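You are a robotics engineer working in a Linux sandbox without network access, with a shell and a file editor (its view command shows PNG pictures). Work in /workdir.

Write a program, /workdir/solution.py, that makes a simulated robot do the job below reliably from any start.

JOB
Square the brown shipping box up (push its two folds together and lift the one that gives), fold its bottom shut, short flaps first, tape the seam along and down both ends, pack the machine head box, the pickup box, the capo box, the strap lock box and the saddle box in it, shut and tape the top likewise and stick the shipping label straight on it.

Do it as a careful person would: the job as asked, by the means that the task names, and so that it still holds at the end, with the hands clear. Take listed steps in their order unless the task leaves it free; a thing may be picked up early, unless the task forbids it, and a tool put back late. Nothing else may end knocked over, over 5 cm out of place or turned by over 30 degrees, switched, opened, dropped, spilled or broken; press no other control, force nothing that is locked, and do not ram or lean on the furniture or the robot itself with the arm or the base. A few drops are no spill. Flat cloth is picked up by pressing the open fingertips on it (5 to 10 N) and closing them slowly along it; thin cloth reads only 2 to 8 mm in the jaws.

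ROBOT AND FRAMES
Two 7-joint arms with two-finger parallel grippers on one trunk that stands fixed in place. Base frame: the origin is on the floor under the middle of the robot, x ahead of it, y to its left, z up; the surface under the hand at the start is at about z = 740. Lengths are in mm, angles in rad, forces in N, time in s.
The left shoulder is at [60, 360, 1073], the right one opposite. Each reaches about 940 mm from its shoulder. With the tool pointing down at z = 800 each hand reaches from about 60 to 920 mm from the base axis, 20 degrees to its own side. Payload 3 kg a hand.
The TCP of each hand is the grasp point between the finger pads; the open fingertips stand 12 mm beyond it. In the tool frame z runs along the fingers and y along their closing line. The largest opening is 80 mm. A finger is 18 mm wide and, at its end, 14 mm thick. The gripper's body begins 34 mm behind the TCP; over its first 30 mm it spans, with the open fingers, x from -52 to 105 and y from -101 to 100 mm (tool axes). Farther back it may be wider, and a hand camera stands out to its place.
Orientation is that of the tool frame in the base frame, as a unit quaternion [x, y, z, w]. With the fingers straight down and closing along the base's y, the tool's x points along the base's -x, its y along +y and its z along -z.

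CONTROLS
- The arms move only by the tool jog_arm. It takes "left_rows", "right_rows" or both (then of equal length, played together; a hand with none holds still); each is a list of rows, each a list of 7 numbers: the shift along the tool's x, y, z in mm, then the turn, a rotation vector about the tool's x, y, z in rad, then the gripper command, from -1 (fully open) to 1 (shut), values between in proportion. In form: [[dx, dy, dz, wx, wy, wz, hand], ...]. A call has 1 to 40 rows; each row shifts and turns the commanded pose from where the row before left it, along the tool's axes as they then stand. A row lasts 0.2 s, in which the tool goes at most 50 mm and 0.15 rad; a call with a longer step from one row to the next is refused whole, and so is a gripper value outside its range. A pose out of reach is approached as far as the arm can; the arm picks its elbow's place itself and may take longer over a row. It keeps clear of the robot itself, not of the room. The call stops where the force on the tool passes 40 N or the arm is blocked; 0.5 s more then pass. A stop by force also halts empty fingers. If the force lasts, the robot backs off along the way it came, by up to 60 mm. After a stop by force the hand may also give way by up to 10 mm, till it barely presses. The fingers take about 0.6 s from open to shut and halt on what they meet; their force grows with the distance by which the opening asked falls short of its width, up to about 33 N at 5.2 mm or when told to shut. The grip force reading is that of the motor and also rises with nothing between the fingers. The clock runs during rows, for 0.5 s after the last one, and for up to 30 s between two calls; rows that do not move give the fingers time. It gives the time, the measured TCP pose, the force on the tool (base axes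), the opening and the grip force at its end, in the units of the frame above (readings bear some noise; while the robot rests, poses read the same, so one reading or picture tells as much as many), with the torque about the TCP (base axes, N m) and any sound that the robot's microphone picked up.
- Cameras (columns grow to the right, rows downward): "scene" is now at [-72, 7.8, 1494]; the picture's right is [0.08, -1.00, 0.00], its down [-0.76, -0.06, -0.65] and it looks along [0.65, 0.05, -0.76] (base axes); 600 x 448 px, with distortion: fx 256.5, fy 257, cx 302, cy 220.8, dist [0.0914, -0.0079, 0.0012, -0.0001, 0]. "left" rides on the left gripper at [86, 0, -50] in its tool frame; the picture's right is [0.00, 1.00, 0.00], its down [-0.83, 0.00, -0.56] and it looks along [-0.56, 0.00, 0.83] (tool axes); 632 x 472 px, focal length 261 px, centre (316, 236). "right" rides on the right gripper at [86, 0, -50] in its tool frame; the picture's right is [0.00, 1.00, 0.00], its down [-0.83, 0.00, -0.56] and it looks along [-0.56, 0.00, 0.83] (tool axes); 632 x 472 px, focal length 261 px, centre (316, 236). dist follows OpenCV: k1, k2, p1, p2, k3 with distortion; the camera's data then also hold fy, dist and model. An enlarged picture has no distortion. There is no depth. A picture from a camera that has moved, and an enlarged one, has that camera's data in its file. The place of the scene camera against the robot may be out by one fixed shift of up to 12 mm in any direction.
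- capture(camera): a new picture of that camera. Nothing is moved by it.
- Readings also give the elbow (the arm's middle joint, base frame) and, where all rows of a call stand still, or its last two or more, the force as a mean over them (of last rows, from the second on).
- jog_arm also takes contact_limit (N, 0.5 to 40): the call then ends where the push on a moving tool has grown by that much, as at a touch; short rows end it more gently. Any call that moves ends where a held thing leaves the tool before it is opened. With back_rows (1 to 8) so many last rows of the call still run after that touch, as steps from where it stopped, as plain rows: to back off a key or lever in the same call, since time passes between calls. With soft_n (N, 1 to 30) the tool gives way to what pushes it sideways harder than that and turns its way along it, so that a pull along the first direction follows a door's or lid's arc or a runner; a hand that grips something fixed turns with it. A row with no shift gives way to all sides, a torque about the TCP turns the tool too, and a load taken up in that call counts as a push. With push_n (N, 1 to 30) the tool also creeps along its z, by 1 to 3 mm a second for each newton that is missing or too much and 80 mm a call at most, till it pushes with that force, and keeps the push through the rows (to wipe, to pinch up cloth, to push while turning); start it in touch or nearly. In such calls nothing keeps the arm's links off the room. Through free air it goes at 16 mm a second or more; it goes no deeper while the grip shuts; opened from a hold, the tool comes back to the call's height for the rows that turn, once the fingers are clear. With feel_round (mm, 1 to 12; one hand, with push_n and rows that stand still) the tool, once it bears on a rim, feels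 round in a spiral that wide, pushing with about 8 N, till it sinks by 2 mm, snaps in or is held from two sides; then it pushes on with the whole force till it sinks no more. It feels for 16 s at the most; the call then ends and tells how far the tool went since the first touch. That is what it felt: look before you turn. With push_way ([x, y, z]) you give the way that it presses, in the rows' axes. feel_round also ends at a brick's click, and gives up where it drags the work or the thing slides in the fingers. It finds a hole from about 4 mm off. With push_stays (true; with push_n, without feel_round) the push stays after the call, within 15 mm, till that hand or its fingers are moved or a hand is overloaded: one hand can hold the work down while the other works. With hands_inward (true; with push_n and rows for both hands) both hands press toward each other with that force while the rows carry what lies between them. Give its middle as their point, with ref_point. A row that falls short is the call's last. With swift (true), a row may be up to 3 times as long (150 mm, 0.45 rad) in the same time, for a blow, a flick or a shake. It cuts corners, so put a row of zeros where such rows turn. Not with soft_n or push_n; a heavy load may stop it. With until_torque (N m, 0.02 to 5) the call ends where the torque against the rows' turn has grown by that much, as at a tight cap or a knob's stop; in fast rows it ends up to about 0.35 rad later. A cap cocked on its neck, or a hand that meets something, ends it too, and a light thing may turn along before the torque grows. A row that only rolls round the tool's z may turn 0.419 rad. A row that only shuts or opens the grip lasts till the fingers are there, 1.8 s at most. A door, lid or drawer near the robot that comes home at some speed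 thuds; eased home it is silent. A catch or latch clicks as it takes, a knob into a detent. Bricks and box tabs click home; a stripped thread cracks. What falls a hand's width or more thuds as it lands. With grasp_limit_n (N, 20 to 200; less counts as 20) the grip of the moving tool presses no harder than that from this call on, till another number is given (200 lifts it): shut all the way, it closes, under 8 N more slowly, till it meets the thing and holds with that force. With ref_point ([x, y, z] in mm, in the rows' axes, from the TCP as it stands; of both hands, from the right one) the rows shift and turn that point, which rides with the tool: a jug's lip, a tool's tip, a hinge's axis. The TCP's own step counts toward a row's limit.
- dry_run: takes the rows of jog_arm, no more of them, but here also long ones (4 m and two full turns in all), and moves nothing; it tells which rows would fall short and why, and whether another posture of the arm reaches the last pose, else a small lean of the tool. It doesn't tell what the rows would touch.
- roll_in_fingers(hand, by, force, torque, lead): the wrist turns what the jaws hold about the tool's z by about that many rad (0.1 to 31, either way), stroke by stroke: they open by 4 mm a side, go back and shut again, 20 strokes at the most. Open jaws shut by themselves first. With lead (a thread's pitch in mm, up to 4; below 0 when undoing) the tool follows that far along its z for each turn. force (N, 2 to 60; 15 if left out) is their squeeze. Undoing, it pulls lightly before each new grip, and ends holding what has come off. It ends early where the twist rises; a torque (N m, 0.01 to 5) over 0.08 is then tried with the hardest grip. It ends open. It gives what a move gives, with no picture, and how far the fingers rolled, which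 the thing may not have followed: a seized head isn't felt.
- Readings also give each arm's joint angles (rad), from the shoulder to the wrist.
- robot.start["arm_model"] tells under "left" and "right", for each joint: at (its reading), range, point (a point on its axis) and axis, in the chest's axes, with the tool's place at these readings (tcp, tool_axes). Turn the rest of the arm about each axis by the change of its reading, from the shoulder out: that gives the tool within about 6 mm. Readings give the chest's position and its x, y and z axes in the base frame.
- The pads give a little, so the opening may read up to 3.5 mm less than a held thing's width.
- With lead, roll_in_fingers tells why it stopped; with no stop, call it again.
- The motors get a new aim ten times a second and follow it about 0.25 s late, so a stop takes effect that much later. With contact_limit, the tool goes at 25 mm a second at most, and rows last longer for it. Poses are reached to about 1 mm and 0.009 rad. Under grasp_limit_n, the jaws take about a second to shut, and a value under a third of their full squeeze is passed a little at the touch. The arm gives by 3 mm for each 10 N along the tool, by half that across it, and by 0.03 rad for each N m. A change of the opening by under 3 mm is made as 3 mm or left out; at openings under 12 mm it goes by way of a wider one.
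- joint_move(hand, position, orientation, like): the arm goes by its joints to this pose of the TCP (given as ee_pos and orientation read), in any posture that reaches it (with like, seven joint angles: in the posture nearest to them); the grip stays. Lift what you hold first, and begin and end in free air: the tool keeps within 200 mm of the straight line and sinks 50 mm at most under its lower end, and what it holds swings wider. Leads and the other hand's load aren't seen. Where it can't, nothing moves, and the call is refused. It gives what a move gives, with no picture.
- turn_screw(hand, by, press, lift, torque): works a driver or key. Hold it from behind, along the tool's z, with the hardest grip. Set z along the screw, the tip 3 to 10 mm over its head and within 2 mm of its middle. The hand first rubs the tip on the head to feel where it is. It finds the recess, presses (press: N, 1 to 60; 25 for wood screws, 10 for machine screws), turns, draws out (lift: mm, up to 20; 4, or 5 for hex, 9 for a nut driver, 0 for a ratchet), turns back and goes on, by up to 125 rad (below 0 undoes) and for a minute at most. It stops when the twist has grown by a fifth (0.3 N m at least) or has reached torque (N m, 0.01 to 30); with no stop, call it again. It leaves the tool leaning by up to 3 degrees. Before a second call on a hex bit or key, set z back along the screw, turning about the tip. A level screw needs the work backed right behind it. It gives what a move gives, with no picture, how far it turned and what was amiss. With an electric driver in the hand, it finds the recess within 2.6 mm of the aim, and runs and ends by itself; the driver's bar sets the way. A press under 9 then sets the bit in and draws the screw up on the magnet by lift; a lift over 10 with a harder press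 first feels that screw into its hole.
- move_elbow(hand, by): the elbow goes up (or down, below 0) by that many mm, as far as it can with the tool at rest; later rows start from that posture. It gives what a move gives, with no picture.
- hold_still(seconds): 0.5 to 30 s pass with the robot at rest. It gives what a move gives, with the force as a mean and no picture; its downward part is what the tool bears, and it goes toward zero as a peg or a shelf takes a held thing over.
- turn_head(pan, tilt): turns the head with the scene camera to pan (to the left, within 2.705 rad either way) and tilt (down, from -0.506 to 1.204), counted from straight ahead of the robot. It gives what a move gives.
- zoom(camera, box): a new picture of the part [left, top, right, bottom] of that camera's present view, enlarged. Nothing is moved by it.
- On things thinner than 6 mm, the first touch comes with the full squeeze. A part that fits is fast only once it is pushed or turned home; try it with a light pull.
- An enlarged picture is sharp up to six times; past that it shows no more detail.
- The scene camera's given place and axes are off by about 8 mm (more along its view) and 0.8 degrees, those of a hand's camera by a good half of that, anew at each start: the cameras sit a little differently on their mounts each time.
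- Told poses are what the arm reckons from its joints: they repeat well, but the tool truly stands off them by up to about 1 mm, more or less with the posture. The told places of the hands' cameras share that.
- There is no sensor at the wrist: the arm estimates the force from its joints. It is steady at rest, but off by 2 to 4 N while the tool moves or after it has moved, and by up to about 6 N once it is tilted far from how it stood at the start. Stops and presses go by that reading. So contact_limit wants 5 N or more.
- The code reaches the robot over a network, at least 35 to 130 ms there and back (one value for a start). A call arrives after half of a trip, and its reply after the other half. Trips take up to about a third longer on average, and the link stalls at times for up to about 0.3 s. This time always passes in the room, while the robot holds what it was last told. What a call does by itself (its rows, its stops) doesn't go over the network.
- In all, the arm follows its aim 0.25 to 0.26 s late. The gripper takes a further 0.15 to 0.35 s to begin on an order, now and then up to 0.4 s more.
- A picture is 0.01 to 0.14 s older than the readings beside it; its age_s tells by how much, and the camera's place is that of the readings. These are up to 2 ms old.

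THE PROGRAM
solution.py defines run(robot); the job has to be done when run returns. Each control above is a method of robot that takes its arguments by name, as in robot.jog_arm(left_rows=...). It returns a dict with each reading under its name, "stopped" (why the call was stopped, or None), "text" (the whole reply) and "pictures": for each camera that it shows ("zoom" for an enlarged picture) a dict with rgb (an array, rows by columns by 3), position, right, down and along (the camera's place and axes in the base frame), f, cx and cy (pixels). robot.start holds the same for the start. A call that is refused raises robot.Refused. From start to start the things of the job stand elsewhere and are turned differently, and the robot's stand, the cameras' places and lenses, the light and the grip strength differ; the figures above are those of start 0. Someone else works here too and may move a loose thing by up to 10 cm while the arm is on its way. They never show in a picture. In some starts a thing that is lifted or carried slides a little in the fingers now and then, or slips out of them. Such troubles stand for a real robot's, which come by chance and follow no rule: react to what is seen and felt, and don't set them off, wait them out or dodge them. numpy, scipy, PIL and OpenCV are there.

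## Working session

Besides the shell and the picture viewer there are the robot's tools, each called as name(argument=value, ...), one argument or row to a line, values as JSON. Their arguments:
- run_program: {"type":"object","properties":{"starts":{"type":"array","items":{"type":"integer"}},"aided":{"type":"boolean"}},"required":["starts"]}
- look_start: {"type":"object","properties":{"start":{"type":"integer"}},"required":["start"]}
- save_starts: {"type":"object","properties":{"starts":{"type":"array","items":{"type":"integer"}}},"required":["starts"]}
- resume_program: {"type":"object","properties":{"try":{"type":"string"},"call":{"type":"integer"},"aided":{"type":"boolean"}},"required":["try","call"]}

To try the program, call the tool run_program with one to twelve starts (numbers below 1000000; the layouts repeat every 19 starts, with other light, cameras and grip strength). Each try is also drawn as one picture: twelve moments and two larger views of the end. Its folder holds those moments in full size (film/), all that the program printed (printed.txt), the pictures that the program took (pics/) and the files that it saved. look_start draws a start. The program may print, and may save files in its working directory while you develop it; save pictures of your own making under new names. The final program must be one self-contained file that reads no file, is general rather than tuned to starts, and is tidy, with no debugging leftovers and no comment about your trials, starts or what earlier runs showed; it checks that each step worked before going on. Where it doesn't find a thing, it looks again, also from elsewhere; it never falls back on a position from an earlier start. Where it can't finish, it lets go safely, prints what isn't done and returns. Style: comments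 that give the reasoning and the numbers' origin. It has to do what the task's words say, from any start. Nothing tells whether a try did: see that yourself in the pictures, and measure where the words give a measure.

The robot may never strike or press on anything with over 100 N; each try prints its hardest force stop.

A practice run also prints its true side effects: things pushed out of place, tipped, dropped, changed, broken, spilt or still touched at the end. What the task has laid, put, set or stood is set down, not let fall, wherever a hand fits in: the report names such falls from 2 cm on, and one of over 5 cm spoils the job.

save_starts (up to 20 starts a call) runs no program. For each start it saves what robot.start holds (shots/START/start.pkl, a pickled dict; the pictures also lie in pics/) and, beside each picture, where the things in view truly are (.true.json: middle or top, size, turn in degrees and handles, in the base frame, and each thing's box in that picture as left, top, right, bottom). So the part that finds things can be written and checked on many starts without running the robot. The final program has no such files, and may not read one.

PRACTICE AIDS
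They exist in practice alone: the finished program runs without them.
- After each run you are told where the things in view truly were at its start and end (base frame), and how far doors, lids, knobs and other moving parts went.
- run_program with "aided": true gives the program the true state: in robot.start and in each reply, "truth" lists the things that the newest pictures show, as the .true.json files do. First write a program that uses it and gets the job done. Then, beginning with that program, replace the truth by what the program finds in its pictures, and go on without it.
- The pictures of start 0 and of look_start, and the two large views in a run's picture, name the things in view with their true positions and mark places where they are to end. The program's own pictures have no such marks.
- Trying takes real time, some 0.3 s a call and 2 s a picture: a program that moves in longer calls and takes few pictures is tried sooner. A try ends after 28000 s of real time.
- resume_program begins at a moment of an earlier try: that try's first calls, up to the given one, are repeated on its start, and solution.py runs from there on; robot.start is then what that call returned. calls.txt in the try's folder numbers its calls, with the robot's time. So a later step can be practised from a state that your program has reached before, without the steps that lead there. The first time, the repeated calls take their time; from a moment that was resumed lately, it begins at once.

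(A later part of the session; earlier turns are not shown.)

```bash
cd /workdir; cat src/f_moves.py
```

```text
# ---------------------------------------------------------------- the hands' paths
# Each function gives a plan in the frame of the thing that is worked on. Its first phase is where
# the hands wait in free air while the thing is looked at once more.

TIP_EDGE = np.array([-FINGER_HALF_WIDTH, 0, TIP])   # the fingertips' edge on the side away from the camera
END, SIDE = HALF_LONG + BOARD, HALF_SHORT + BOARD    # the outer faces of the carton's walls


def both(pairs):
    return {"left": [pair[0] for pair in pairs], "right": [pair[1] for pair in pairs]}


def squaring(offset):
    """Pushes the flat carton's folds together and lifts the right one; offset is along the folds.

    The left fingers lean outwards so that their fold cannot climb, the right ones inwards so that
    theirs does. The pushes are overlaps: the arms give, and 15 mm in all make the 17 N that open it.
    """
    def pair(shear, left_push, right_push, up=0.0, shift=0.0):
        lean = np.interp(shear, [40, 90], [10, 40])
        # As the left wall rises it meets the corners of the left hand's block, and the carton shifts.
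        gap = max(0, BOARD * sin(shear - 6) - 0.5,
                  *((x * sin(shear) - z * cos(shear) + BOARD) / sin(shear) for x, z in ((36.8, 61), (32.9, 98))))
        shift = max(shift, gap)
        fold = (np.array([shift + 2 * HALF_LONG - right_push, offset, BOARD + up]) + 2 * HALF_SHORT * slope(shear)
                + BOARD * max(sin(lean), cos(shear - 90 - lean)) * slope(lean))
        return (tool_at((shift - gap + left_push, offset, 3.4 + up), frame(-slope(96), -X), TIP_EDGE),
                tool_at(fold, frame(-slope(90 + lean), slope(lean)), TIP_EDGE - 7 * Z))

    start = [(2, -2), (2, 0), (2, 2), (2, 4), (3, 4), (4, 4), (5, 4), (6, 4), (6, 6), (6, 8), (6, 9), (6, 9)]
    rise = [(a, np.interp(a, [6, 20, 45], [9, 3, 1.5])) for a in [*range(8, 20, 2), *range(20, 102, 3)]]
    # While the right finger bears down on it, the carton cannot slide back: it does so as it gets flat.
    back = [pair(a, 0, np.interp(a, [35, 45, 101], [-8, -1, -2]), shift=np.interp(a, [36, 65], [0, 42]))
            for a in range(96, 34, -4)]
    return [both([pair(2, -6, -6, 110)]), both([pair(2, -6, -6, 45)]), both([pair(2, -6, -6)]),
            both([pair(a, push, push) for a, push in start + rise]),
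            both(back + [(shifted(back[-1][0], 120 * Z), shifted(back[-1][1], 60 * Z + 20 * X))])]


def standing_up(shear, nearer, pitch, yaw, side):
    """Takes the lying carton by its upper long flap and stands it on its top flaps, where it lay or a little nearer.

    The hand is pitched where its body, 100 to either side, would otherwise meet the bench.
    """
    high = BOARD + 2 * HALF_SHORT * sin(shear)
    start = np.array([HALF_LONG + 2 * HALF_SHORT * cos(shear), -WALL / 2, high])
    end = np.array([HALF_LONG + 2 * HALF_SHORT * cos(shear), HALF_SHORT * sin(shear) - nearer, BOTTOM_RIM + 0.5])
    # 20 mm deep on the flap, and towards the carton's centre of mass.
    grip = (np.array([-58 * cos(shear), 20 - FLAP, BOARD / 2]), rot(Z, yaw) @ frame(Y, side * X))

    def held(crease, angle):
        return compose((crease, rot(X, -angle)), grip)

    turned = []
    for angle in steps(pitch, 90, 12):
        share = (angle - pitch) / (90 - pitch)
        crease = start + (end - start) * share
        crease[2] = BOTTOM_RIM * sin(angle) + high * cos(angle) + 10   # the lowest edge just clears the bench
        turned.append(held(crease, angle))
    grasp, stood = held(start - 0.6 * pitch * Z, pitch), held(end, 90)
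    before = shifted(grasp, -55 * rot(Z, yaw) @ Y)
    return [{"right": poses} for poses in ([before], [grasp], turned, [stood], [shifted(stood, 55 * Z)])]


def overbending(rim, shear, beyond, goal, sides):
    """Holds the standing carton by both short flaps, racks it past square and sets it down square.

    The creases spring back by about half of what they were bent, so only that makes them rest square.
    """
    def pair(pose, angle, up):
        along = rot(Z, angle) @ X
        return [compose(pose, (end * (HALF_LONG * X + BOARD / 2 * np.cross(along, Z))
                               + (rim - BOARD + FLAP - 22 + up) * Z, frame(-Z, end * side * along)))
                for end, side in zip((-1, 1), sides)]

    racked = [pair(ORIGIN, angle, 6) for angle in steps(shear, beyond, 20)]
    racked += [pair(between(ORIGIN, goal, share), beyond + (90 - beyond) * share, 6) for share in steps(0, 1, 0.25)]
    return [both([pair(ORIGIN, shear, 90)]), both([pair(ORIGIN, shear, 0)]), both(racked),
            both([pair(goal, 90, 0)]), both([pair(goal, 90, 70)])]


def on_flap(crease, out, angle, along, off=BOARD):
    """A point of a flap folded in by angle: along from its crease, and off its inner face."""
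    return crease + along * (cos(angle) * Z - sin(angle) * out) + off * (cos(angle) * out + sin(angle) * Z)


def end_grip(rim, angle, side, back=0.0):
    """The right hand on the end of the near long flap, its fingers along the crease."""
    crease = np.array([HALF_LONG - 13, -HALF_SHORT, rim])
    way = on_flap(0, -Y, angle, 1, 0)
    R = frame(-cos(15) * X - sin(15) * way, side * way)
    return on_flap(crease, -Y, angle, 55, BOARD / 2) - back * R[:, 2], R


def folding_short(rim, side):
    """Folds both short flaps, then the near long one over them.

    The carton is too light to stand against a crease, so one hand always holds it: the left grips its
    flap while the right folds the other, whose body then stands before the long flaps' ends as a stop.
    The left flap is first bent in, as far as the other can pass the hand: between the long flaps it keeps
    the walls from racking under the push.
    """
    left_crease, right_crease = (np.array([end * HALF_LONG, 0, rim - BOARD]) for end in (-1, 1))
    # At this lean the left hand fits between the upright long flaps and leaves the near one room to fold.
    leaning = frame(-sin(24) * Y - cos(24) * Z, -Y)

    def left(x, height):
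        return tool_at((x, 4, rim + height), leaning, TIP_EDGE)

    def hook(angle):   # with the inner face of one open finger
        x, _, z = on_flap(left_crease, -X, angle, 72)
        return left(x + 40, z - rim)

    def push(angle, off=BOARD):
        # The fingertips only have friction when about square to the flap. They push high up on it, but at
        # most 32 in from the crease, or the hand's body meets the long flaps.
        R = frame(-slope(np.clip(angle, 6, 20)), side * Z)
        point = on_flap(right_crease, X, angle, min(80, 32 / max(sin(angle), 0.1)), off)
        return tool_at(point, R, [-side * FINGER_HALF_WIDTH, 0, TIP])

    held = left(-HALF_LONG - BOARD / 2, 52)
    return [{"left": [shifted(held, 98 * Z)], "right": [push(0, 60)]},
            {"left": [held], "right": [push(0, 12)]},
            {"left": [compose((left_crease, rot(Y, angle)), shifted(held, -left_crease)) for angle in steps(0, 33, 6)]},
            {"right": [push(angle) for angle in steps(0, 92, 6)]},
            {"left": [hook(angle) for angle in steps(8, 48, 8)] + [left(-2, 20), left(0, -3)]},
            {"right": [shifted(push(92), 12 * Z), shifted(push(92), 30 * Z + 75 * X), end_grip(rim, 0, side, 55)]},
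            {"right": [end_grip(rim, 0, side)]},
            {"right": [end_grip(rim, angle, side) for angle in steps(0, 58, 8)]},
            {"left": [left(0, 140)]}]


def holder(rim, x, y, height, outward=-X, lean=30):
    """The left hand's open fingers on the shut flaps; it leans outward, away from the other hand."""
    R = frame(-sin(lean) * outward - cos(lean) * Z, outward)
    return tool_at((x, y, rim + BOARD + height), R, TIP_EDGE * [-1, 1, 1])


def folding_long(rim, side):
    """Hooks the far long flap while the right hand holds the near one, then presses both flat.

    The pads bear little twist, so this is done close to the holding hand. Left alone, the flaps
    spring back about half way.
    """
    def at(y, height):
        return holder(rim, 56, y, height, lean=15)

    def hook(angle, off=BOARD, up=0.0):
        _, y, z = on_flap(np.array([0, HALF_SHORT, -BOARD]), Y, angle, 75, off)
        return at(y - 40, z + up)

    return [Afresh(left=[hook(0, 16, 50)]), {"left": [hook(0, 16)]},
            {"left": [hook(angle) for angle in steps(0, 46, 8)] + [at(0, 26)]},
            {"right": [end_grip(rim, 58, side, 55)]},
            {"left": [at(0, 8), at(0, -6)]}, {"left": [at(0, 90)]}]


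def holding(rim):
    """Holds both long flaps down near the end where the taping finishes; the camera hangs beyond them.

    The arm gives by 0.4 mm for each N, so the hand bears down with about 22 N.
    """
    return [{"left": [holder(rim, -66, 0, height) for height in heights]} for heights in ([90], [10, -9])]


def holding_aside(rim, x, lean):
    """Once the tape has caught both flaps, the left hand holds the carton from the far side of the gun's way."""
    return [Afresh(left=[holder(rim, x, 100, 60, Y, lean)]), {"left": [holder(rim, x, 66, h, Y, lean) for h in (10, -9)]}]


# The hand on the gun's handle, 4 mm clear of the roll. The pads alone cannot bear the gun's nose; at
# this pitch the handle's end comes to lie under the hand's block.
GUN_GRIP = (np.array([-184.0, 33.0, -4.0]), rot(Y, -26) @ frame(-Z, X))
SAGGED_GRIP = compose(inverse((np.array([1.5, 0, 5.0]), rot(Y, -2.0))), GUN_GRIP)   # as measured once it is lifted
GUN_BALLS = ((0, 0, 0, 30), (-105.5, 59, 0, 62), (-46, 25, 0, 38), (-236, 33, 0, 20), (-281, 33, 0, 20))
HANDLE_WIDTH = 22.0
PRISING = 3.6   # degrees that the handle has turned for each mm by which it prises the jaws open: the pads bear over 15 mm


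NEAR_RAKE, FAR_RAKE, CUT_RAKE = 28, -76, -39
# The leaflet shows the tape half of the way down the end walls. It is pressed on at these depths; the roller
# sinks by a few mm more as the jaws give.
TAPE_STOPS = (10, 29, 47)
# The tape sticks from about 4 N on. These overlaps make 7 N on a wall, or as much as the jaws bear, and 10 N on the top.
NEAR_GIVE, TOP_GIVE, FAR_GIVE = 11.0, 4.0, 8.0


def taping(rim, grip):
    """Runs the gun up the carton's right end, along the seam and down its left end, and cuts the tape.

    The roller goes round the edges with a few mm to spare, as it would jam on the boards' steps.
    rake is the nose's lead over the handle.
    """
    high = rim + BOARD

    def gun(point, rake):
        return compose((np.array(point), rot(Y, rake) @ np.column_stack([-Z, X, -Y])), grip)

    def edge(end, angle, out, rake):
        return gun([end * END, 0, high] + (ROLLER + out) * slope(angle), rake)

    def wall(end, down, out, rake):
        return gun([end * (END + ROLLER + out), 0, high - down], rake)

    def seam(x, out, rake):
        return gun([x, 0, high + ROLLER + out], rake)

    top, middle, low = TAPE_STOPS
    phases = [[wall(1, low, 40, NEAR_RAKE)],
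              [wall(1, low, 6, NEAR_RAKE), wall(1, low, -NEAR_GIVE, NEAR_RAKE)],
              *([wall(1, down, -NEAR_GIVE, NEAR_RAKE)] for down in (middle, top)),
              [edge(1, 20, -3, 23), edge(1, 45, 2, 16), edge(1, 70, 4, 10), edge(1, 90, 4, 5), seam(END - 14, 4, -4)],
              [seam(END - 60, -TOP_GIVE, -4)],
              [seam(0, -TOP_GIVE, -20), seam(15 - END, -TOP_GIVE, -35), seam(4 - END, -TOP_GIVE, -40)],
              [edge(-1, 110, 0, -46), edge(-1, 135, 2, 0.8 * FAR_RAKE), edge(-1, 160, 2, 0.9 * FAR_RAKE),
               wall(-1, 5, 0, FAR_RAKE), wall(-1, top, -FAR_GIVE, FAR_RAKE)],
              *([wall(-1, down, -FAR_GIVE, FAR_RAKE)] for down in (middle, low)),
              [wall(-1, low, -7, -50), wall(-1, low, -4, CUT_RAKE)],
              [wall(-1, low, 50, CUT_RAKE)]]
    return [{"right": poses} for poses in phases]


def fetching_gun(grip):
    return [{"right": [shifted(grip, up * Z)]} for up in (130, 40, 0, 140)]


def dragging_gun(goal, along, pitch, side):
    """Drags the gun over the mat to goal, by whatever part of its handle the hand can get at."""
    grip = (np.array([along, 33.0, -2.0]), rot(Y, pitch) @ frame(-Z, side * X))
    there = compose(goal, grip)
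    return [{"right": [pose]} for pose in (shifted(grip, 130 * Z), shifted(grip, 40 * Z), grip, there, shifted(there, 130 * Z))]


def flipping(yaw):
    """Clamps the carton's long walls between the open fingertips and turns it end over end.

    The fingertips only have friction within 8 degrees of square to the wall. So they first close pitched,
    at a yaw to the carton at which both arms reach, and it slides into line between them. They then clamp
    as near the open end as the hands' cameras allow, so that the wrists clear the bench when it is over.
    """
    low, high = 109.0, BOTTOM_RIM + BOARD
    askew = (SIDE + 56 * abs(sin(yaw))) / cos(yaw) - SIDE   # the open fingertips reach 56 to either side

    def pair(angle, gap, up, pitch=7):
        roll, pitch = rot(Y, angle), pitch * cos(angle) * abs(cos(angle))
        centre = (END * sin(angle) + max(low * cos(angle), (low - high) * cos(angle)) + up) * Z
        return [compose(spot((0, 0, 0), yaw),
                        tool_at(centre + out * (SIDE + gap + FINGER_HALF_WIDTH * abs(sin(pitch))),
                                roll @ frame(-cos(pitch) * out - sin(pitch) * Z, -Z), TIP * Z)) for out in (Y, -Y)]

    return [both([pair(0, askew + 22, 70, 25)]), both([pair(0, askew + 10, 20, 25)]),
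            both([pair(0, -1.5, 20, 25), pair(0, 5, 20, 25)]), both([pair(0, 5, 0)]), both([pair(0, -5, 0)]),
            both([pair(angle, -5, 14) for angle in steps(0, 180, 8)]), both([pair(180, -5, -1)]),
            both([pair(180, 10, -1), pair(180, 22, 50)])]


def goods_grip(name, side, pitch=0.0):
    """The hand across a small box's width, towards the end that will face the carton's wall.

    In the carton the hand has to keep 28 off the seam. So it takes a large box 45 from that end, and a small
    one 16 off its middle, which then lies on the pile whichever way round the hand is. The TCP is level with
    the box's top: only so shallow a grip keeps the wrist above the carton's flaps.
    """
    length, _, height, _ = GOODS[name]
    return (np.array([-side * (length / 2 - 45 if length > 90 else 16), 0, height - abs(pitch) / 8]),
            rot(Y, pitch) @ frame(-Z, side * X))


def goods_jaws(name):
    return min(80, GOODS[name][1] + 30)


def picking(hand, grip, yaw=0.0):
    """Comes down on a small box, or sets it down. At a yaw, the box only swings partly into line."""
    p, R = grip[0], rot(Z, yaw) @ grip[1]
    return [{hand: [(p + by, R)]} for by in (70 * Z - 40 * R[:, 2], 30 * Z, 0 * Z, 60 * Z)]


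def stowing(name, hand, end, floor, side, lean):
    """Lowers a small box into the carton: onto the pile in the middle, or towards one end (end = +-1).

    The hand only fits in with its body along the seam, and then has 11 mm of play that way, and more as
    it leans. So it leans to set a box down off the middle, leans the other way to get the shut fingers
    behind it, and shoves it to the end by opening them.
    """
    _, width, height, _ = GOODS[name]

    def at(lean, z, x=None):
        x = np.sign(lean) * (11 if end else -6) + 0.75 * lean if x is None else x
        return np.array([x, -28 * side, z]), frame(-slope(90 + lean), side * Y)

    down = floor + height * cos(lean) + width / 2 * abs(sin(lean))
    above = TOP_RIM + FLAP + height + 20
    phases = [[at(lean, z)] for z in (above, down + 12, down)]
    if end:
        over, low, back = floor + height + TIP + 12, floor + height + 3, lean - end * 22
        phases += [[at(lean, over), at(0, over), at(back, over)],
                   [at(back, low + 2), at(0, low, -end * 11)], [at(0, low, end * 5)]]
    return [{hand: poses} for poses in phases + [[at(0 if end else lean, above)]]]


def fingertips(point, pitch, way=X, side=1):
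    """The hand pointing along way, pitched down, with its fingers one over the other."""
    return tool_at(point, frame(cos(pitch) * way - sin(pitch) * Z, side * np.cross(Z, way)), TIP * Z)


def peeling(side):
    """Pinches the label's free end and peels it up and forward off the feeder.

    At 60 degrees the hand's body clears the bench. The jaws shut where the end comes to be
    as it bends up about the feeder's edge.
    """
    edge = (STRIP - LABEL_HALF[0]) * X
    under, pinch = fingertips(edge - 14 * X, 60, side=side), fingertips(edge + 6 * slope(30) + 12 * slope(120), 60, side=side)
    off = [fingertips(edge + peeled * X + (peeled + 14) * slope(180 - angle), 60, side=side)
           for peeled, angle in ((5, 55), (30, 55), (60, 60), (90, 60))]
    return [{"right": poses} for poses in ([shifted(under, 70 * Z - 40 * X)], [shifted(under, -40 * X), under],
                                           [pinch], off + [shifted(off[-1], 60 * Z)])]


# As on the leaflet, the label lies lengthwise on the near flap; here it keeps 13 from the edge.
LABEL_PLACE = np.array([0, -30, TOP_RIM + BOARD])


def laying(side, lean):
    """Sets the hanging label's far edge on the carton and lowers it strip by strip, drawing back to the right.

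    The glue holds on to the lower finger, so the left hand pins the far strip while the right one leaves.
    """
    def held(angles, pitch, up=0.0):
        bend = LABEL_PLACE - LABEL_HALF[0] * X + (0.4 + up) * Z + sum(STRIP * slope(a) for a in angles)
        return fingertips(bend + 13 * slope(pitch), pitch, -X, side)

    def pin(height, back=0.0):
        return holder(TOP_RIM, -46 - back, LABEL_PLACE[1], height, lean=lean)

    hanging = (56, 59, 60)
    laid = [held(hanging, 50), held((52, 42, 30), 55), held((45, 25, 0), 60), held((30, 0, 0), 62), held((14, 0, 0), 65)]
    return [{"left": [pin(70, 110)], "right": [held(hanging, 50, 70)]}, {"right": [held(hanging, 50, 8)]}, {"right": laid},
            {"left": [pin(40, 25), pin(10), pin(-5)]},
            {"right": [shifted(laid[-1], by) for by in (8 * X - 3 * Z, 35 * X + 3 * Z, 60 * X + 70 * Z)]},
            {"left": [pin(70)]}]


def dabbing(side):
    """Brings the open fingertips above each strip of the label, and then just short of it."""
    def at(strip, up):
        return tool_at(LABEL_PLACE + strip * STRIP * X + up * Z, frame(-Z, side * X), TIP * Z)

    dabs = [at(strip, up) for strip in (-1.5, -0.5, 0.5, 1.5) for up in (12, 4)]
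    return [{"right": [pose]} for pose in (at(-1.5, 70), *dabs, at(1.5, 70))]
```

```bash
cd /workdir; sed -n 1,300p src/g_job.py
```

```text
# ---------------------------------------------------------------- the job

# Both arms reach the carton's ends and the gun's whole run only near this place, and with the seam
# about at the heading that best_heading gives. The clamp that turns it over needs a flatter one.
BEST_PLACE = np.array([515.0, 45.0, TABLE])
FLIP_HEADINGS = (-34, -38, -30, -26, -22)
SQUARING_OFFSETS, SQUARING_JAWS = (0, -25, 25), {"left": 40, "right": 10}
AMPLE = 0.15          # a reserve of the arms that leaves room for the carton to be a few mm off
WORK_RADIUS = 250.0   # how far from the carton's middle the hands come down as low as a small box
OPENED = 15.0         # the angle between the walls at which a finger fits under the upper flap
HOLDS = ((0, 40), (-40, 40), (40, 40), (0, 30), (0, 55))   # where, and at what lean, the carton is held aside


def best_heading(point):
    return -46 - 0.11 * (point[0] - BEST_PLACE[0])


def folding(rim, side):
    return folding_short(rim, side) + folding_long(rim, side)


def pickings(name, hands):
    """The ways to take a small box up, the plainest first."""
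    return {(hand, side, pitch, yaw): picking(hand, goods_grip(name, side, pitch), yaw)
            for yaw in (0, 20, -20, 33, -33) for pitch in (0, 15, -15, 30, -30, 45, -45)
            for hand in hands for side in (1, -1)}


def goods_after(name):
    """For Room.supposing: without the small boxes whose turn is yet to come."""
    return dict.fromkeys(list(GOODS)[list(GOODS).index(name) + 1:])


def taping_held(rim, grip, hold):
    """The gun's run together with the left hand's two holds."""
    (before, *run), (over, down) = taping(rim, grip), holding(rim)
    return [{**over, **before}, down, *run[:5], over, *holding_aside(rim, *hold), *run[5:]]


# A thing in a hand: the tool's pose in the thing's frame, and where the thing lay. A small box's
# grip is also told by its side and pitch.
Held = namedtuple("Held", "name hand grip home side pitch", defaults=(1, 0))


class Job:
    """The steps of the job. Each looks again just before it touches, and checks what it has done."""

    def __init__(self, robot):
        self.rig = Rig(robot)
        self.sight = Sight(self.rig)
        self.room, self.things = self.rig.room, self.rig.room.things
        self.shear = FLAT
        self.work = {}     # where the carton is yet to be shut, for each height of its rim
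        self.spare = 0.0   # what the arms have to spare there
        self.gun_place = None   # where the gun is within reach and out of the way
        self.held = None   # the thing in a hand
        self.dropped = {}  # where those things belong that have slipped out of one

    def where(self, name):
        return self.things[name][0]

    def expect(self, name, pose=None, solids=None):
        """Notes what a step should have made of a thing; the next look starts from that."""
        self.things[name] = (pose or self.where(name), solids or self.things[name][1])

    def carry(self, hand, grip=None, balls=()):
        """Tells the planner what a hand holds: balls in the frame in which the tool's pose is grip."""
        self.rig.planner.arms[hand].load = [(*local(grip, ball[:3]), ball[3]) for ball in balls]

    def hold(self, name, hand, grip, balls, *how):
        self.held = Held(name, hand, grip, self.dropped.pop(name, self.things.pop(name)[0]), *how)
        self.carry(hand, grip, balls)

    def release(self, pose=None):
        """Notes that the hand no longer holds its thing, and where that lies unless it is packed."""
        self.carry(self.held.hand)
        if pose:
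            self.things[self.held.name] = (pose, THINGS[self.held.name][0])
        self.held = None

    def approach(self, name, plan, keys, jaws):
        """Brings the hands before a thing for the best of the plans plan(*key), and looks at it from there.

        If the thing has been moved meanwhile, this starts over. Returns the key and the phases.
        """
        for _ in range(4):
            before = self.where(name)
            key = self.rig.ready({key: within(before, plan(*key)) for key in keys}, jaws, [name])
            if not self.sight.look(name):
                self.sight.seek(name)
            elif np.all(np.less(apart(before, self.where(name)), (15, 6))):
                phases = within(self.where(name), plan(*key))
                if not self.rig.unfit(phases):
                    return key, phases
        raise Failed(f"the {name} does not stay in its place")

    # ---- room to work in

    def reserve(self, name, plans, jaws):
        """What the arms would have to spare in the best of some plans on a thing."""
        plans = {k: within(self.where(name), plan) for k, plan in enumerate(plans)}
        return self.rig.select(plans, jaws, [name], ample=AMPLE)[0]

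    def reserve_at(self, pose, rim, to_beat=-1):
        """The least that the arms would have to spare in shutting the carton there, and in turning it over."""
        def reserves():
            self.expect(CARTON, solids=standing_carton(rim, upper=AJAR))
            yield self.reserve(TAPE_GUN, [fetching_gun(GUN_GRIP)], {"right": 50})
            if rim == BOTTOM_RIM:
                yield self.reserve(CARTON, [flipping(goal - heading(pose[1][:, 0])) for goal in FLIP_HEADINGS],
                                   {"left": 80, "right": 80})
            self.expect(CARTON, solids=standing_carton(rim))
            yield self.reserve(CARTON, [folding(rim, side) for side in (-1, 1)], {"left": 50, "right": 0})
            self.expect(CARTON, solids=standing_carton(rim, upper=SHUT))
            del self.things[TAPE_GUN]
            self.carry("right", GUN_GRIP, GUN_BALLS)
            yield self.reserve(CARTON, [taping_held(rim, SAGGED_GRIP, hold) for hold in HOLDS],
                               {"left": 80, "right": HANDLE_WIDTH})

        least = 9
        with self.room.supposing({CARTON: (pose, standing_carton(rim))}):
            for reserve in reserves():
                least = min(least, reserve)
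                if least <= to_beat:
                    break
        self.carry("right")
        return least

    def work_place(self, rim):
        """A free place for the carton at which the arms can shut it, and what they have to spare there."""
        ranked = []
        for point in grid(BEST_PLACE, 120, 24):
            for turn in (0, -4, 4):
                pose = spot(point, best_heading(point) + turn)
                space = self.room.space(pose, (END, SIDE), [CARTON])
                # The corners sweep 25 when it is turned, and a hand wants 80. One corner may jut over the bench's edge.
                if space > 25 and self.room.inside(point) > 120:
                    ranked.append((np.linalg.norm(point - BEST_PLACE) + 4 * abs(turn) + max(0, 80 - space) / 2, pose))
        best = (None, -1)
        for tried, (_, pose) in enumerate(sorted(ranked, key=lambda r: r[0])[:24]):
            best = max(best, (pose, self.reserve_at(pose, rim, best[1] + 0.05)), key=lambda b: b[1] - 0.06 * (b is not best))
            if best[1] > AMPLE - 0.03 * tried:   # the longer the search, the less will do
                break
        return best

    def squaring_reserve(self):
        return 9 if self.shear > OPENED else self.reserve(CARTON, [squaring(offset) for offset in SQUARING_OFFSETS], SQUARING_JAWS)

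    def gun_places(self):
        """Where the gun lies, then free places close by, those farthest from the work first.

        Within 38 mm and 18 degrees it still counts as being in its place.
        """
        home, middle, places = self.where(TAPE_GUN), spot((-141.5, 50.5, 0)), []
        for way in range(0, 360, 45):
            for turn in (0, -18, 18):
                pose = compose(home, compose(middle, compose(spot(38 * rot(Z, way) @ X, turn), inverse(middle))))
                gaps = [self.room.gaps(place(pose, s.pose[0] + s.edges(20)[0]), 0, [BENCH, TAPE_GUN]).min() for s in GUN]
                if min(gaps) > 8 and self.room.inside(place(pose, GUN[2].pose[0])) > 0:
                    places.append((np.linalg.norm(place(pose, GUN[0].pose[0]) - BEST_PLACE) - abs(turn), pose))
        return [home] + [pose for _, pose in sorted(places, key=lambda p: -p[0])]

    def make_room(self):
        """Chooses where the carton is to be shut, and clears the gun and the small boxes out of the way.

        What lies behind that place can only be reached as long as the carton is flat.
        """
        options = []
        for pose in self.gun_places():
            with self.room.supposing({TAPE_GUN: (pose, GUN), **dict.fromkeys(GOODS)}):
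                least = min(self.squaring_reserve(), self.reserve(TAPE_GUN, [fetching_gun(GUN_GRIP)], {"right": 50}))
                if least > 0 or least > -1 and not options:
                    work, reserves = zip(*(self.work_place(rim) for rim in (BOTTOM_RIM, TOP_RIM)))
                    options.append((min(least, *reserves), pose, work))
                    if max(option[0] for option in options) > 0.1 - 0.1 * len(options) or len(options) == 6:
                        break
        self.spare, self.gun_place, work = max(options, key=lambda option: option[0], default=(-1, None, None))
        if self.spare <= -1:
            raise Failed("there is no free place at which the arms can shut the carton")
        self.work = dict(zip((BOTTOM_RIM, TOP_RIM), work))
        if self.gun_place is not self.where(TAPE_GUN):
            self.drag_gun(self.gun_place)
        self.clear_goods()

    def clear_goods(self):
        for name in GOODS:
            if name in self.things and self.in_the_way(name):
                self.pick(name, ["left"] if self.picking_reserve(name, ["left"]) > 0 else HANDS)
                self.set_down()

    def picking_reserve(self, name, hands=HANDS):
        return self.reserve(name, pickings(name, hands).values(), dict.fromkeys(HANDS, goods_jaws(name)))

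    def in_the_way(self, name):
        """Whether a small box would hinder the work on the carton, or be harder to take from beside that."""
        gap = min(self.things[name][1][0].gaps(local(self.where(name), work[0] + 10 * Z)) for work in self.work.values())
        packed = dict.fromkeys(list(GOODS)[:list(GOODS).index(name)])
        with self.room.supposing({CARTON: (self.work[TOP_RIM], standing_carton(TOP_RIM)), **packed}):
            later = self.picking_reserve(name)
        if gap < np.hypot(END, SIDE) + 30 or later < AMPLE and later < self.picking_reserve(name) - 0.2:
            return True
        with self.room.supposing(goods_after(name)):
            enough = min(self.spare - 0.1, AMPLE)
            return self.squaring_reserve() < enough or (gap < WORK_RADIUS and BOTTOM_RIM in self.work
                                                        and self.reserve_at(self.work[BOTTOM_RIM], BOTTOM_RIM) < enough)

    # ---- the carton

    def open_carton(self):
        rig = self.rig
        _, (over, near, down, push, away) = self.approach(
            CARTON, squaring, [(offset,) for offset in SQUARING_OFFSETS], SQUARING_JAWS)
        rig.move(chain([over, near]))
        rig.move(down, contact_limit=12)
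        rig.move(push)
        rig.move(away)
        self.shear, = self.sight.find(CARTON, lying_carton, [(30,), (45,), (15,), (FLAT,)])
        if self.shear <= OPENED:
            raise Failed(f"the carton's walls only opened by {self.shear:.0f} degrees")

    def stand_bottom_up(self):
        rig = self.rig
        keys = [(nearer, pitch, yaw, side) for nearer in (0, 70) for pitch in (20, 30)
                for yaw, side in ((0, 1), (0, -1), (20, 1), (-20, -1))]
        (nearer, *_), (before, grasp, turned, stood, away) = self.approach(
            CARTON, lambda *key: standing_up(self.shear, *key), keys, {"right": 60})
        rig.move(chain([before, grasp]), step=25)
        if not rig.take({"right": BOARD}):
            raise Failed("the flap is not in the fingers")
        rig.move(turned, step=20, turn=0.08)
        rig.move(stood, step=5)
        rig.grip({"right": 30})
        rig.move(away)
        self.expect(CARTON, compose(self.where(CARTON), spot((HALF_LONG + HALF_SHORT * cos(self.shear), -nearer, 0))))
        self.see_shear(BOTTOM_RIM, self.shear)

    def see_shear(self, rim, guess):
        self.expect(CARTON, solids=standing_carton(rim, guess))
        self.shear, = self.sight.find(CARTON, lambda shear: standing_carton(rim, shear), [(guess,), (guess - 15,), (guess + 15,)])

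    def set_square(self, rim, beyond):
        rig, work = self.rig, self.work[rim]
        _, (over, down, racked, stood, away) = self.approach(
            CARTON, lambda *sides: overbending(rim, self.shear, beyond, compose(inverse(self.where(CARTON)), work), sides),
            [(1, 1), (1, -1), (-1, 1), (-1, -1)], {"left": 50, "right": 50})
        rig.move(chain([over, down]), step=25)
        if not rig.take({"left": BOARD, "right": BOARD}):
            raise Failed("the short flaps are not in the fingers")
        rig.move(racked, step=20, turn=0.1)
        rig.move(stood)
        rig.grip({"left": 40, "right": 40})
        rig.move(away)
        self.expect(CARTON, work)
        self.see_shear(rim, 90)
        if abs(self.shear - 90) > 5:
            raise Failed(f"the carton's walls rest at {self.shear:.0f} degrees")

    def fold_flaps(self, rim):
        """Folds the upper end's flaps, the short ones first."""
        rig = self.rig
        _, (over, down, bend, push, hook, across, inward, roll, lift, *rest) = self.approach(
            CARTON, lambda side: folding(rim, side), [(-1,), (1,)], {"left": 50, "right": 0})
        rig.move(chain([over, down]), step=25)
        if not rig.take({"left": BOARD}):
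            raise Failed("the short flap is not in the fingers")
        rig.move(bend, step=8, turn=0.06)
        rig.move(push, step=8)
        rig.grip({"left": 80})
        rig.move(hook, step=10)
        rig.move(across, step=25, jaws={"right": 40})
        rig.move(inward, step=15)
        if not rig.take({"right": BOARD}):
            raise Failed("the long flap is not in the fingers")
        rig.move(roll, step=10, turn=0.06)
        rig.move(lift, step=25)
        self.expect(CARTON, solids=standing_carton(rim, upper=(85, 85, 0, 0)))
        rig.ready({0: rest}, {}, [CARTON], stay=["right"])
        _, down, hook, leave, flat, away = rest
        rig.move(down, step=20)
        rig.move(hook, step=8)
        rig.grip({"right": 12})
        rig.move(leave, step=15)
        rig.move(flat, step=10, last=GENTLY)
        rig.move(away, step=20)
        if self.see_long_flaps(rim, AJAR) < 20:
            raise Failed("a long flap has not stayed bent")

    def see_long_flaps(self, rim, expected):
        """The lesser angle of the upper long flaps."""
        self.expect(CARTON, solids=standing_carton(rim, upper=expected))
        guesses = [expected[2:], *((angle, angle) for angle in (60, 25, 0))]
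        return min(self.sight.find(CARTON, lambda *angles: standing_carton(rim, upper=(*expected[:2], *angles)), guesses))

    def turn_over(self):
        rig = self.rig
        now = heading(self.where(CARTON)[1][:, 0])
        (yaw,), (over, near, align, level, clamp, turned, down, away) = self.approach(
            CARTON, flipping, [(goal - now,) for goal in FLIP_HEADINGS], {"left": 80, "right": 80})
```

```bash
cd /workdir; sed -n 301,600p src/g_job.py; cat src/h_run.py
```

```text
        rig.move(chain([over, near]), step=20)
        rig.move(align, step=4)
        rig.move(level, step=10)
        rig.move(clamp, step=4)
        rig.move(turned, step=20, turn=0.1)
        rig.move(down, step=5)
        rig.move(away, step=10)
        self.expect(CARTON, compose(self.where(CARTON), spot((0, 0, 0), yaw)), standing_carton(TOP_RIM))
        self.shear = 90.0
        self.sight.find(CARTON)
        del self.work[BOTTOM_RIM]

    # ---- the tape

    def drag_gun(self, goal):
        rig = self.rig
        keys = [(along, pitch, side) for along in (-190, -235, -275) for pitch in (0, -20, 20) for side in (1, -1)]
        _, (over, near, down, drag, lift) = self.approach(
            TAPE_GUN, lambda *key: dragging_gun(compose(inverse(self.where(TAPE_GUN)), goal), *key), keys, {"right": 50})
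        rig.move(chain([over, near]))
        rig.move(down, contact_limit=12)
        if not rig.take({"right": HANDLE_WIDTH}):
            raise Failed("the tape gun is not in the fingers")
        rig.move(drag, step=6, turn=0.04)
        rig.grip({"right": 50})
        rig.move(lift)
        self.expect(TAPE_GUN, goal)
        self.sight.find(TAPE_GUN)

    def take_gun(self):
        rig = self.rig
        strayed = apart(self.where(TAPE_GUN), self.gun_place)[0] > 15
        if strayed and self.reserve(TAPE_GUN, [fetching_gun(GUN_GRIP)], {"right": 50}) < 0.1:
            self.drag_gun(self.gun_place)
        _, (over, near, down, lift) = self.approach(TAPE_GUN, lambda: fetching_gun(GUN_GRIP), [()], {"right": 50})
        rig.move(chain([over, near]))
        rig.move(down, contact_limit=12)
        if not rig.take({"right": HANDLE_WIDTH}):
            raise Failed("the tape gun is not in the fingers")
        self.hold(TAPE_GUN, "right", SAGGED_GRIP, GUN_BALLS)
        rig.move(lift, step=20)

    def put_gun_back(self):
        rig = self.rig
        _, near, down, away = phases = within(self.held.home, fetching_gun(GUN_GRIP))
        rig.ready({0: phases}, {}, self.things)   # the gun fits between them, as it came from there
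        rig.move(near, step=25)
        rig.move(down, step=8)
        rig.grip({"right": 50})
        self.release(self.held.home)
        rig.move(away, step=25)

    def tape_seam(self, rim):
        rig = self.rig
        self.take_gun()
        for _ in range(3):
            hold, (over, down, *_) = self.approach(
                CARTON, lambda *hold: taping_held(rim, self.held.grip, hold), HOLDS, {"left": 80})
            carton, grip = self.where(CARTON), self.sight.held(TAPE_GUN, "right", GUN, self.held.grip)
            self.held = self.held._replace(grip=grip)
            if not rig.unfit(within(carton, taping_held(rim, grip, hold))):
                break
        else:
            raise Failed("the tape gun does not stay put in the fingers")

        def go(phase, step):
            """Tells whether tape came off the roll, as it does when it sticks."""
            rig.heard = ""
            rig.move(within(carton, taping(rim, grip))[phase], step=step, turn=0.08)
            return "rip" in rig.heard

        def dab_till(sound, way, most=8):
            """Weak jaws are prised open by a steady push on the roller; they do bear a short one."""
            stop = rig.aim["right"]
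            for deeper in range(3, most + 1, 5):
                if sound not in rig.heard:
                    rig.move({"right": [shifted(stop, by * carton[1] @ way) for by in (-10, -10, deeper, deeper)]}, step=14)
            return sound in rig.heard

        def along_wall(phases, way):
            """Tells whether the tape took at each stop."""
            took = []
            for phase in phases:
                go(phase, 5)
                took.append(dab_till("rip", way) and "snap" not in rig.heard)
            return took

        rig.move(chain([over, down]), step=12, last=GENTLY)
        self.expect(CARTON, solids=standing_carton(rim, upper=SHUT))
        seated, near = rig.opening("right"), along_wall((1, 2, 3), -X)
        go(4, 5)
        carton = shifted(carton, (4 + TOP_GIVE - rig.press("right", -Z, 10, 20)) * Z)   # the top as it is felt
        top = [go(5, 6) and "snap" not in rig.heard]
        rig.move({"left": over["left"]}, step=25)
        plans = {key: within(carton, taping_held(rim, grip, key))[8:] for key in (hold, *HOLDS)}
        rig.set_elbow("right", plans[hold])
        over, down, *_ = plans[rig.ready(plans, {}, [CARTON], stay=["right"])]
        rig.move(down, step=15, last=GENTLY)
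        top.append(go(6, 10) and "snap" not in rig.heard)
        far = along_wall((7, 8, 9), X)
        grip = (grip[0], rot(Z, PRISING * max(0, rig.opening("right") - seated)) @ grip[1])
        go(10, 4)
        dab_till("snap", X, 13)   # the blade has to bear on the wall
        go(11, 8)
        rig.move(over)
        self.put_gun_back()
        if not all(top) or sum(near) < 2 or sum(far) < 2:
            raise Failed("the tape has not stuck all the way")
        if self.see_long_flaps(rim, SHUT) < 80:
            raise Failed("the tape does not hold the flaps down")

    # ---- the goods

    def pick(self, name, hands=HANDS):
        """Takes a small box up. Tells whether the hand holds it upright and in line, as it does if it can."""
        rig, (length, width, height, _), plans = self.rig, GOODS[name], pickings(name, hands)
        (hand, side, pitch, yaw), (over, near, down, lift) = self.approach(
            name, lambda *key: plans[key], plans, dict.fromkeys(HANDS, goods_jaws(name)))
        rig.move(chain([over, near]))
        rig.move(down, contact_limit=8)
        in_line = rig.take({hand: width}, 20)
        if not width - 5 < rig.opening(hand) < width + 24:   # so much more it reads when askew
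            raise Failed(f"the {name} is not in the fingers")
        balls = [(x, 0, height / 2, 32) for x in (25 - length / 2, 0, length / 2 - 25)]
        self.hold(name, hand, goods_grip(name, side, pitch), balls, side, pitch)
        rig.move(lift, step=25)
        return in_line and pitch == yaw == 0

    def free_place(self):
        """A place for the held box off the work, where the hand can take it upright; failing that, its old one."""
        name, hand, grip, home, side, _ = self.held
        (length, width, _, _), ranked = GOODS[name], []
        handy = np.array([520, 380 if hand == "left" else -330, TABLE])
        for point in grid(handy, 320):
            if self.room.inside(point) > length / 2 + 25 and all(
                    np.linalg.norm(point - work[0]) > WORK_RADIUS + length / 2 for work in self.work.values()):
                for yaw in range(0, 360, 45):
                    # The open fingers need room at its long sides.
                    space = self.room.space(spot(point, yaw), (length / 2, width / 2 + 15))
                    ranked += [(np.linalg.norm(point - handy) / 8 - min(50, space), spot(point, yaw))] * int(space > 16)
        places = [pose for _, pose in sorted(ranked, key=lambda r: r[0])]
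        plan, arm = picking(hand, grip) + picking(hand, goods_grip(name, side))[:3], self.rig.planner.arms[hand]
        for _ in range(12):
            with self.room.supposing({"work": (self.work[TOP_RIM], standing_carton(TOP_RIM))}):
                _, key, _ = self.rig.select({k: within(pose, plan) for k, pose in enumerate(places[:200])},
                                            {hand: goods_jaws(name)})
            if key is None:
                break
            pose, load, arm.load = places.pop(key), arm.load, []
            with self.room.supposing({name: (pose, goods_solids(name)), **goods_after(name)}):
                reserve, arm.load = self.squaring_reserve(), load
            if reserve > min(self.spare, 0) - 0.2:
                return pose
        return home

    def set_down(self):
        rig, (name, hand, grip, *_), pose = self.rig, self.held, self.free_place()
        _, near, down, lift = phases = within(pose, picking(hand, grip))
        rig.ready({0: phases}, {})
        rig.move(near, step=25)
        rig.move(down, step=4, contact_limit=6, may_stop=True)
        rig.grip({hand: GOODS[name][1] + 24})
        self.release(pose)
        rig.move(lift, step=25)

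    def pack(self, name, end, floor):
        rig, width = self.rig, GOODS[name][1]
        if not self.pick(name):   # only an upright hand fits into the carton
            self.set_down()
            if not self.pick(name):
                raise Failed(f"the {name} cannot be taken squarely")
        hand = self.held.hand
        leans = [end * lean for lean in (11, 6, 16)] if end else (0, 8, -8)
        keys = [(side, lean) for lean in leans for side in (1, -1)]
        _, (over, near, down, *shove, away) = self.approach(
            CARTON, lambda *key: stowing(name, hand, end, floor, *key), keys, {})
        rig.move(chain([over, near]), step=15)
        rig.move(down, step=4, contact_limit=5, may_stop=True)
        if not rig.holds(hand, width):
            raise Failed(f"the {name} has left the fingers")
        rig.grip({hand: width + 10})
        self.release()
        if end:
            rig.move(shove[0], step=15)
            rig.grip({hand: 0})
            rig.move(shove[1], step=6)
            rig.grip({hand: 80})
            rig.move(shove[2], step=6)
            rig.grip({hand: 50})
        rig.move(away, step=25)

    # ---- the label

    def peel_label(self):
        rig = self.rig
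        _, (over, under, pinch, peel) = self.approach(SHIPPING_LABEL, peeling, [(1,), (-1,)], {"right": 40})
        rig.move(chain([over, under]), step=20)
        rig.move(pinch, step=4, jaws={"right": 20})
        rig.grip({"right": 12})
        rig.grip({"right": 0})
        rig.move(peel, step=5)
        self.things[FEEDER] = (self.where(SHIPPING_LABEL), LABEL[1:])
        self.hold(SHIPPING_LABEL, "right", ORIGIN, [(0, 0, 60, 55), (0, 0, 95, 50)])

    def lay_label(self):
        rig = self.rig
        if not self.held:
            self.peel_label()
        keys = [(side, lean) for lean in (50, 45, 55, 40) for side in (1, -1)]
        _, (over, near, laid, pin, leave, away) = self.approach(CARTON, laying, keys, {"left": 50})
        rig.move(chain([over, near]), step=15)
        rig.move(laid, step=4, turn=0.05)
        rig.move(pin, step=15, last=GENTLY)
        rig.grip({"right": 20})
        self.release()
        rig.move(leave, step=6)
        rig.move(away, step=20)

    def press_label(self):
        rig = self.rig
        _, (_, *dabs, away) = self.approach(CARTON, dabbing, [(1,), (-1,)], {"right": 40})
        for above, down in zip(dabs[::2], dabs[1::2]):
            rig.move(above)
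            rig.move(down, step=GENTLY)
            rig.press("right", -Z, 8, 14)
            rig.move(above)
        rig.move(away)
        self.things[SHIPPING_LABEL] = (compose(self.where(CARTON), spot(LABEL_PLACE + 0.5 * Z)), LABEL[:1])
        rig.park()
        if not self.sight.look(SHIPPING_LABEL):
            raise Failed("the label is not to be seen on the carton")
        askew = apart(self.where(SHIPPING_LABEL), self.where(CARTON))[1]
        if askew > 5:
            print(f"The label sits askew by {askew:.0f} degrees.")

    # ---- the whole

    def steps(self):
        """The job as (what is done, method, arguments)."""
        # The two large boxes go to the carton's ends, on its short flaps; the others are piled up between them.
        packing, pile = [], BOARD
        for name, end in zip(GOODS, (-1, 1, 0, 0, 0)):
            packing.append((f"pack the {name}", self.pack, name, end, 2 * BOARD if end else pile))
            pile += 0 if end else GOODS[name][2]
        return [("find the things", self.sight.survey),
                ("make room", self.make_room),
                ("open the flat carton", self.open_carton),
                ("stand it bottom up", self.stand_bottom_up),
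                ("set it square", self.set_square, BOTTOM_RIM, 134),
                ("fold its bottom shut", self.fold_flaps, BOTTOM_RIM),
                ("tape its bottom", self.tape_seam, BOTTOM_RIM),
                ("turn it over", self.turn_over),
                ("set it back in its place", self.set_square, TOP_RIM, 90),
                *packing,
                ("fold its top shut", self.fold_flaps, TOP_RIM),
                ("tape its top", self.tape_seam, TOP_RIM),
                ("lay the label on it", self.lay_label),
                ("press the label down", self.press_label)]

    def review(self, failed):
        """Someone else works here too: if things have been moved, or a step has failed, the way is cleared again."""
        if self.work and (self.sight.look_round() or failed):
            (self.clear_goods if self.shear > OPENED else self.make_room)()

    def let_go(self):
        """Gets the hands off the work after a step has gone wrong, and puts down what they hold."""
        rig = self.rig
        rig.reply = rig.robot.hold_still(seconds=1)   # emptied jaws take a moment to shut
        if self.held and self.held.name != SHIPPING_LABEL and rig.opening(self.held.hand) < 10:
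            self.dropped[self.held.name] = self.held.home
            self.release(self.held.home)   # it is sought when it is next wanted
        for hand in ("right", "left"):
            rig.back_off(hand, holding=bool(self.held) and hand == self.held.hand)
        if self.held and self.held.name != SHIPPING_LABEL:
            (self.put_gun_back if self.held.name == TAPE_GUN else self.set_down)()
        rig.park()

    def do(self, what, step, *arguments):
        """Tries a step up to three times; tells whether it is done."""
        troubles = (Failed, self.rig.robot.Refused)
        for tried in range(3):
            try:
                self.review(failed=tried > 0)
                step(*arguments)
                return True
            except troubles as trouble:
                print(f"Could not {what}: {trouble}.")
                with suppress(*troubles):
                    self.let_go()
        return False


def run(robot):
    job = Job(robot)
    steps = job.steps()
    while steps and job.do(*steps[0]):
        del steps[0]
    if steps:
        print("Not done:", ", ".join(what for what, *_ in steps) + ".")
```

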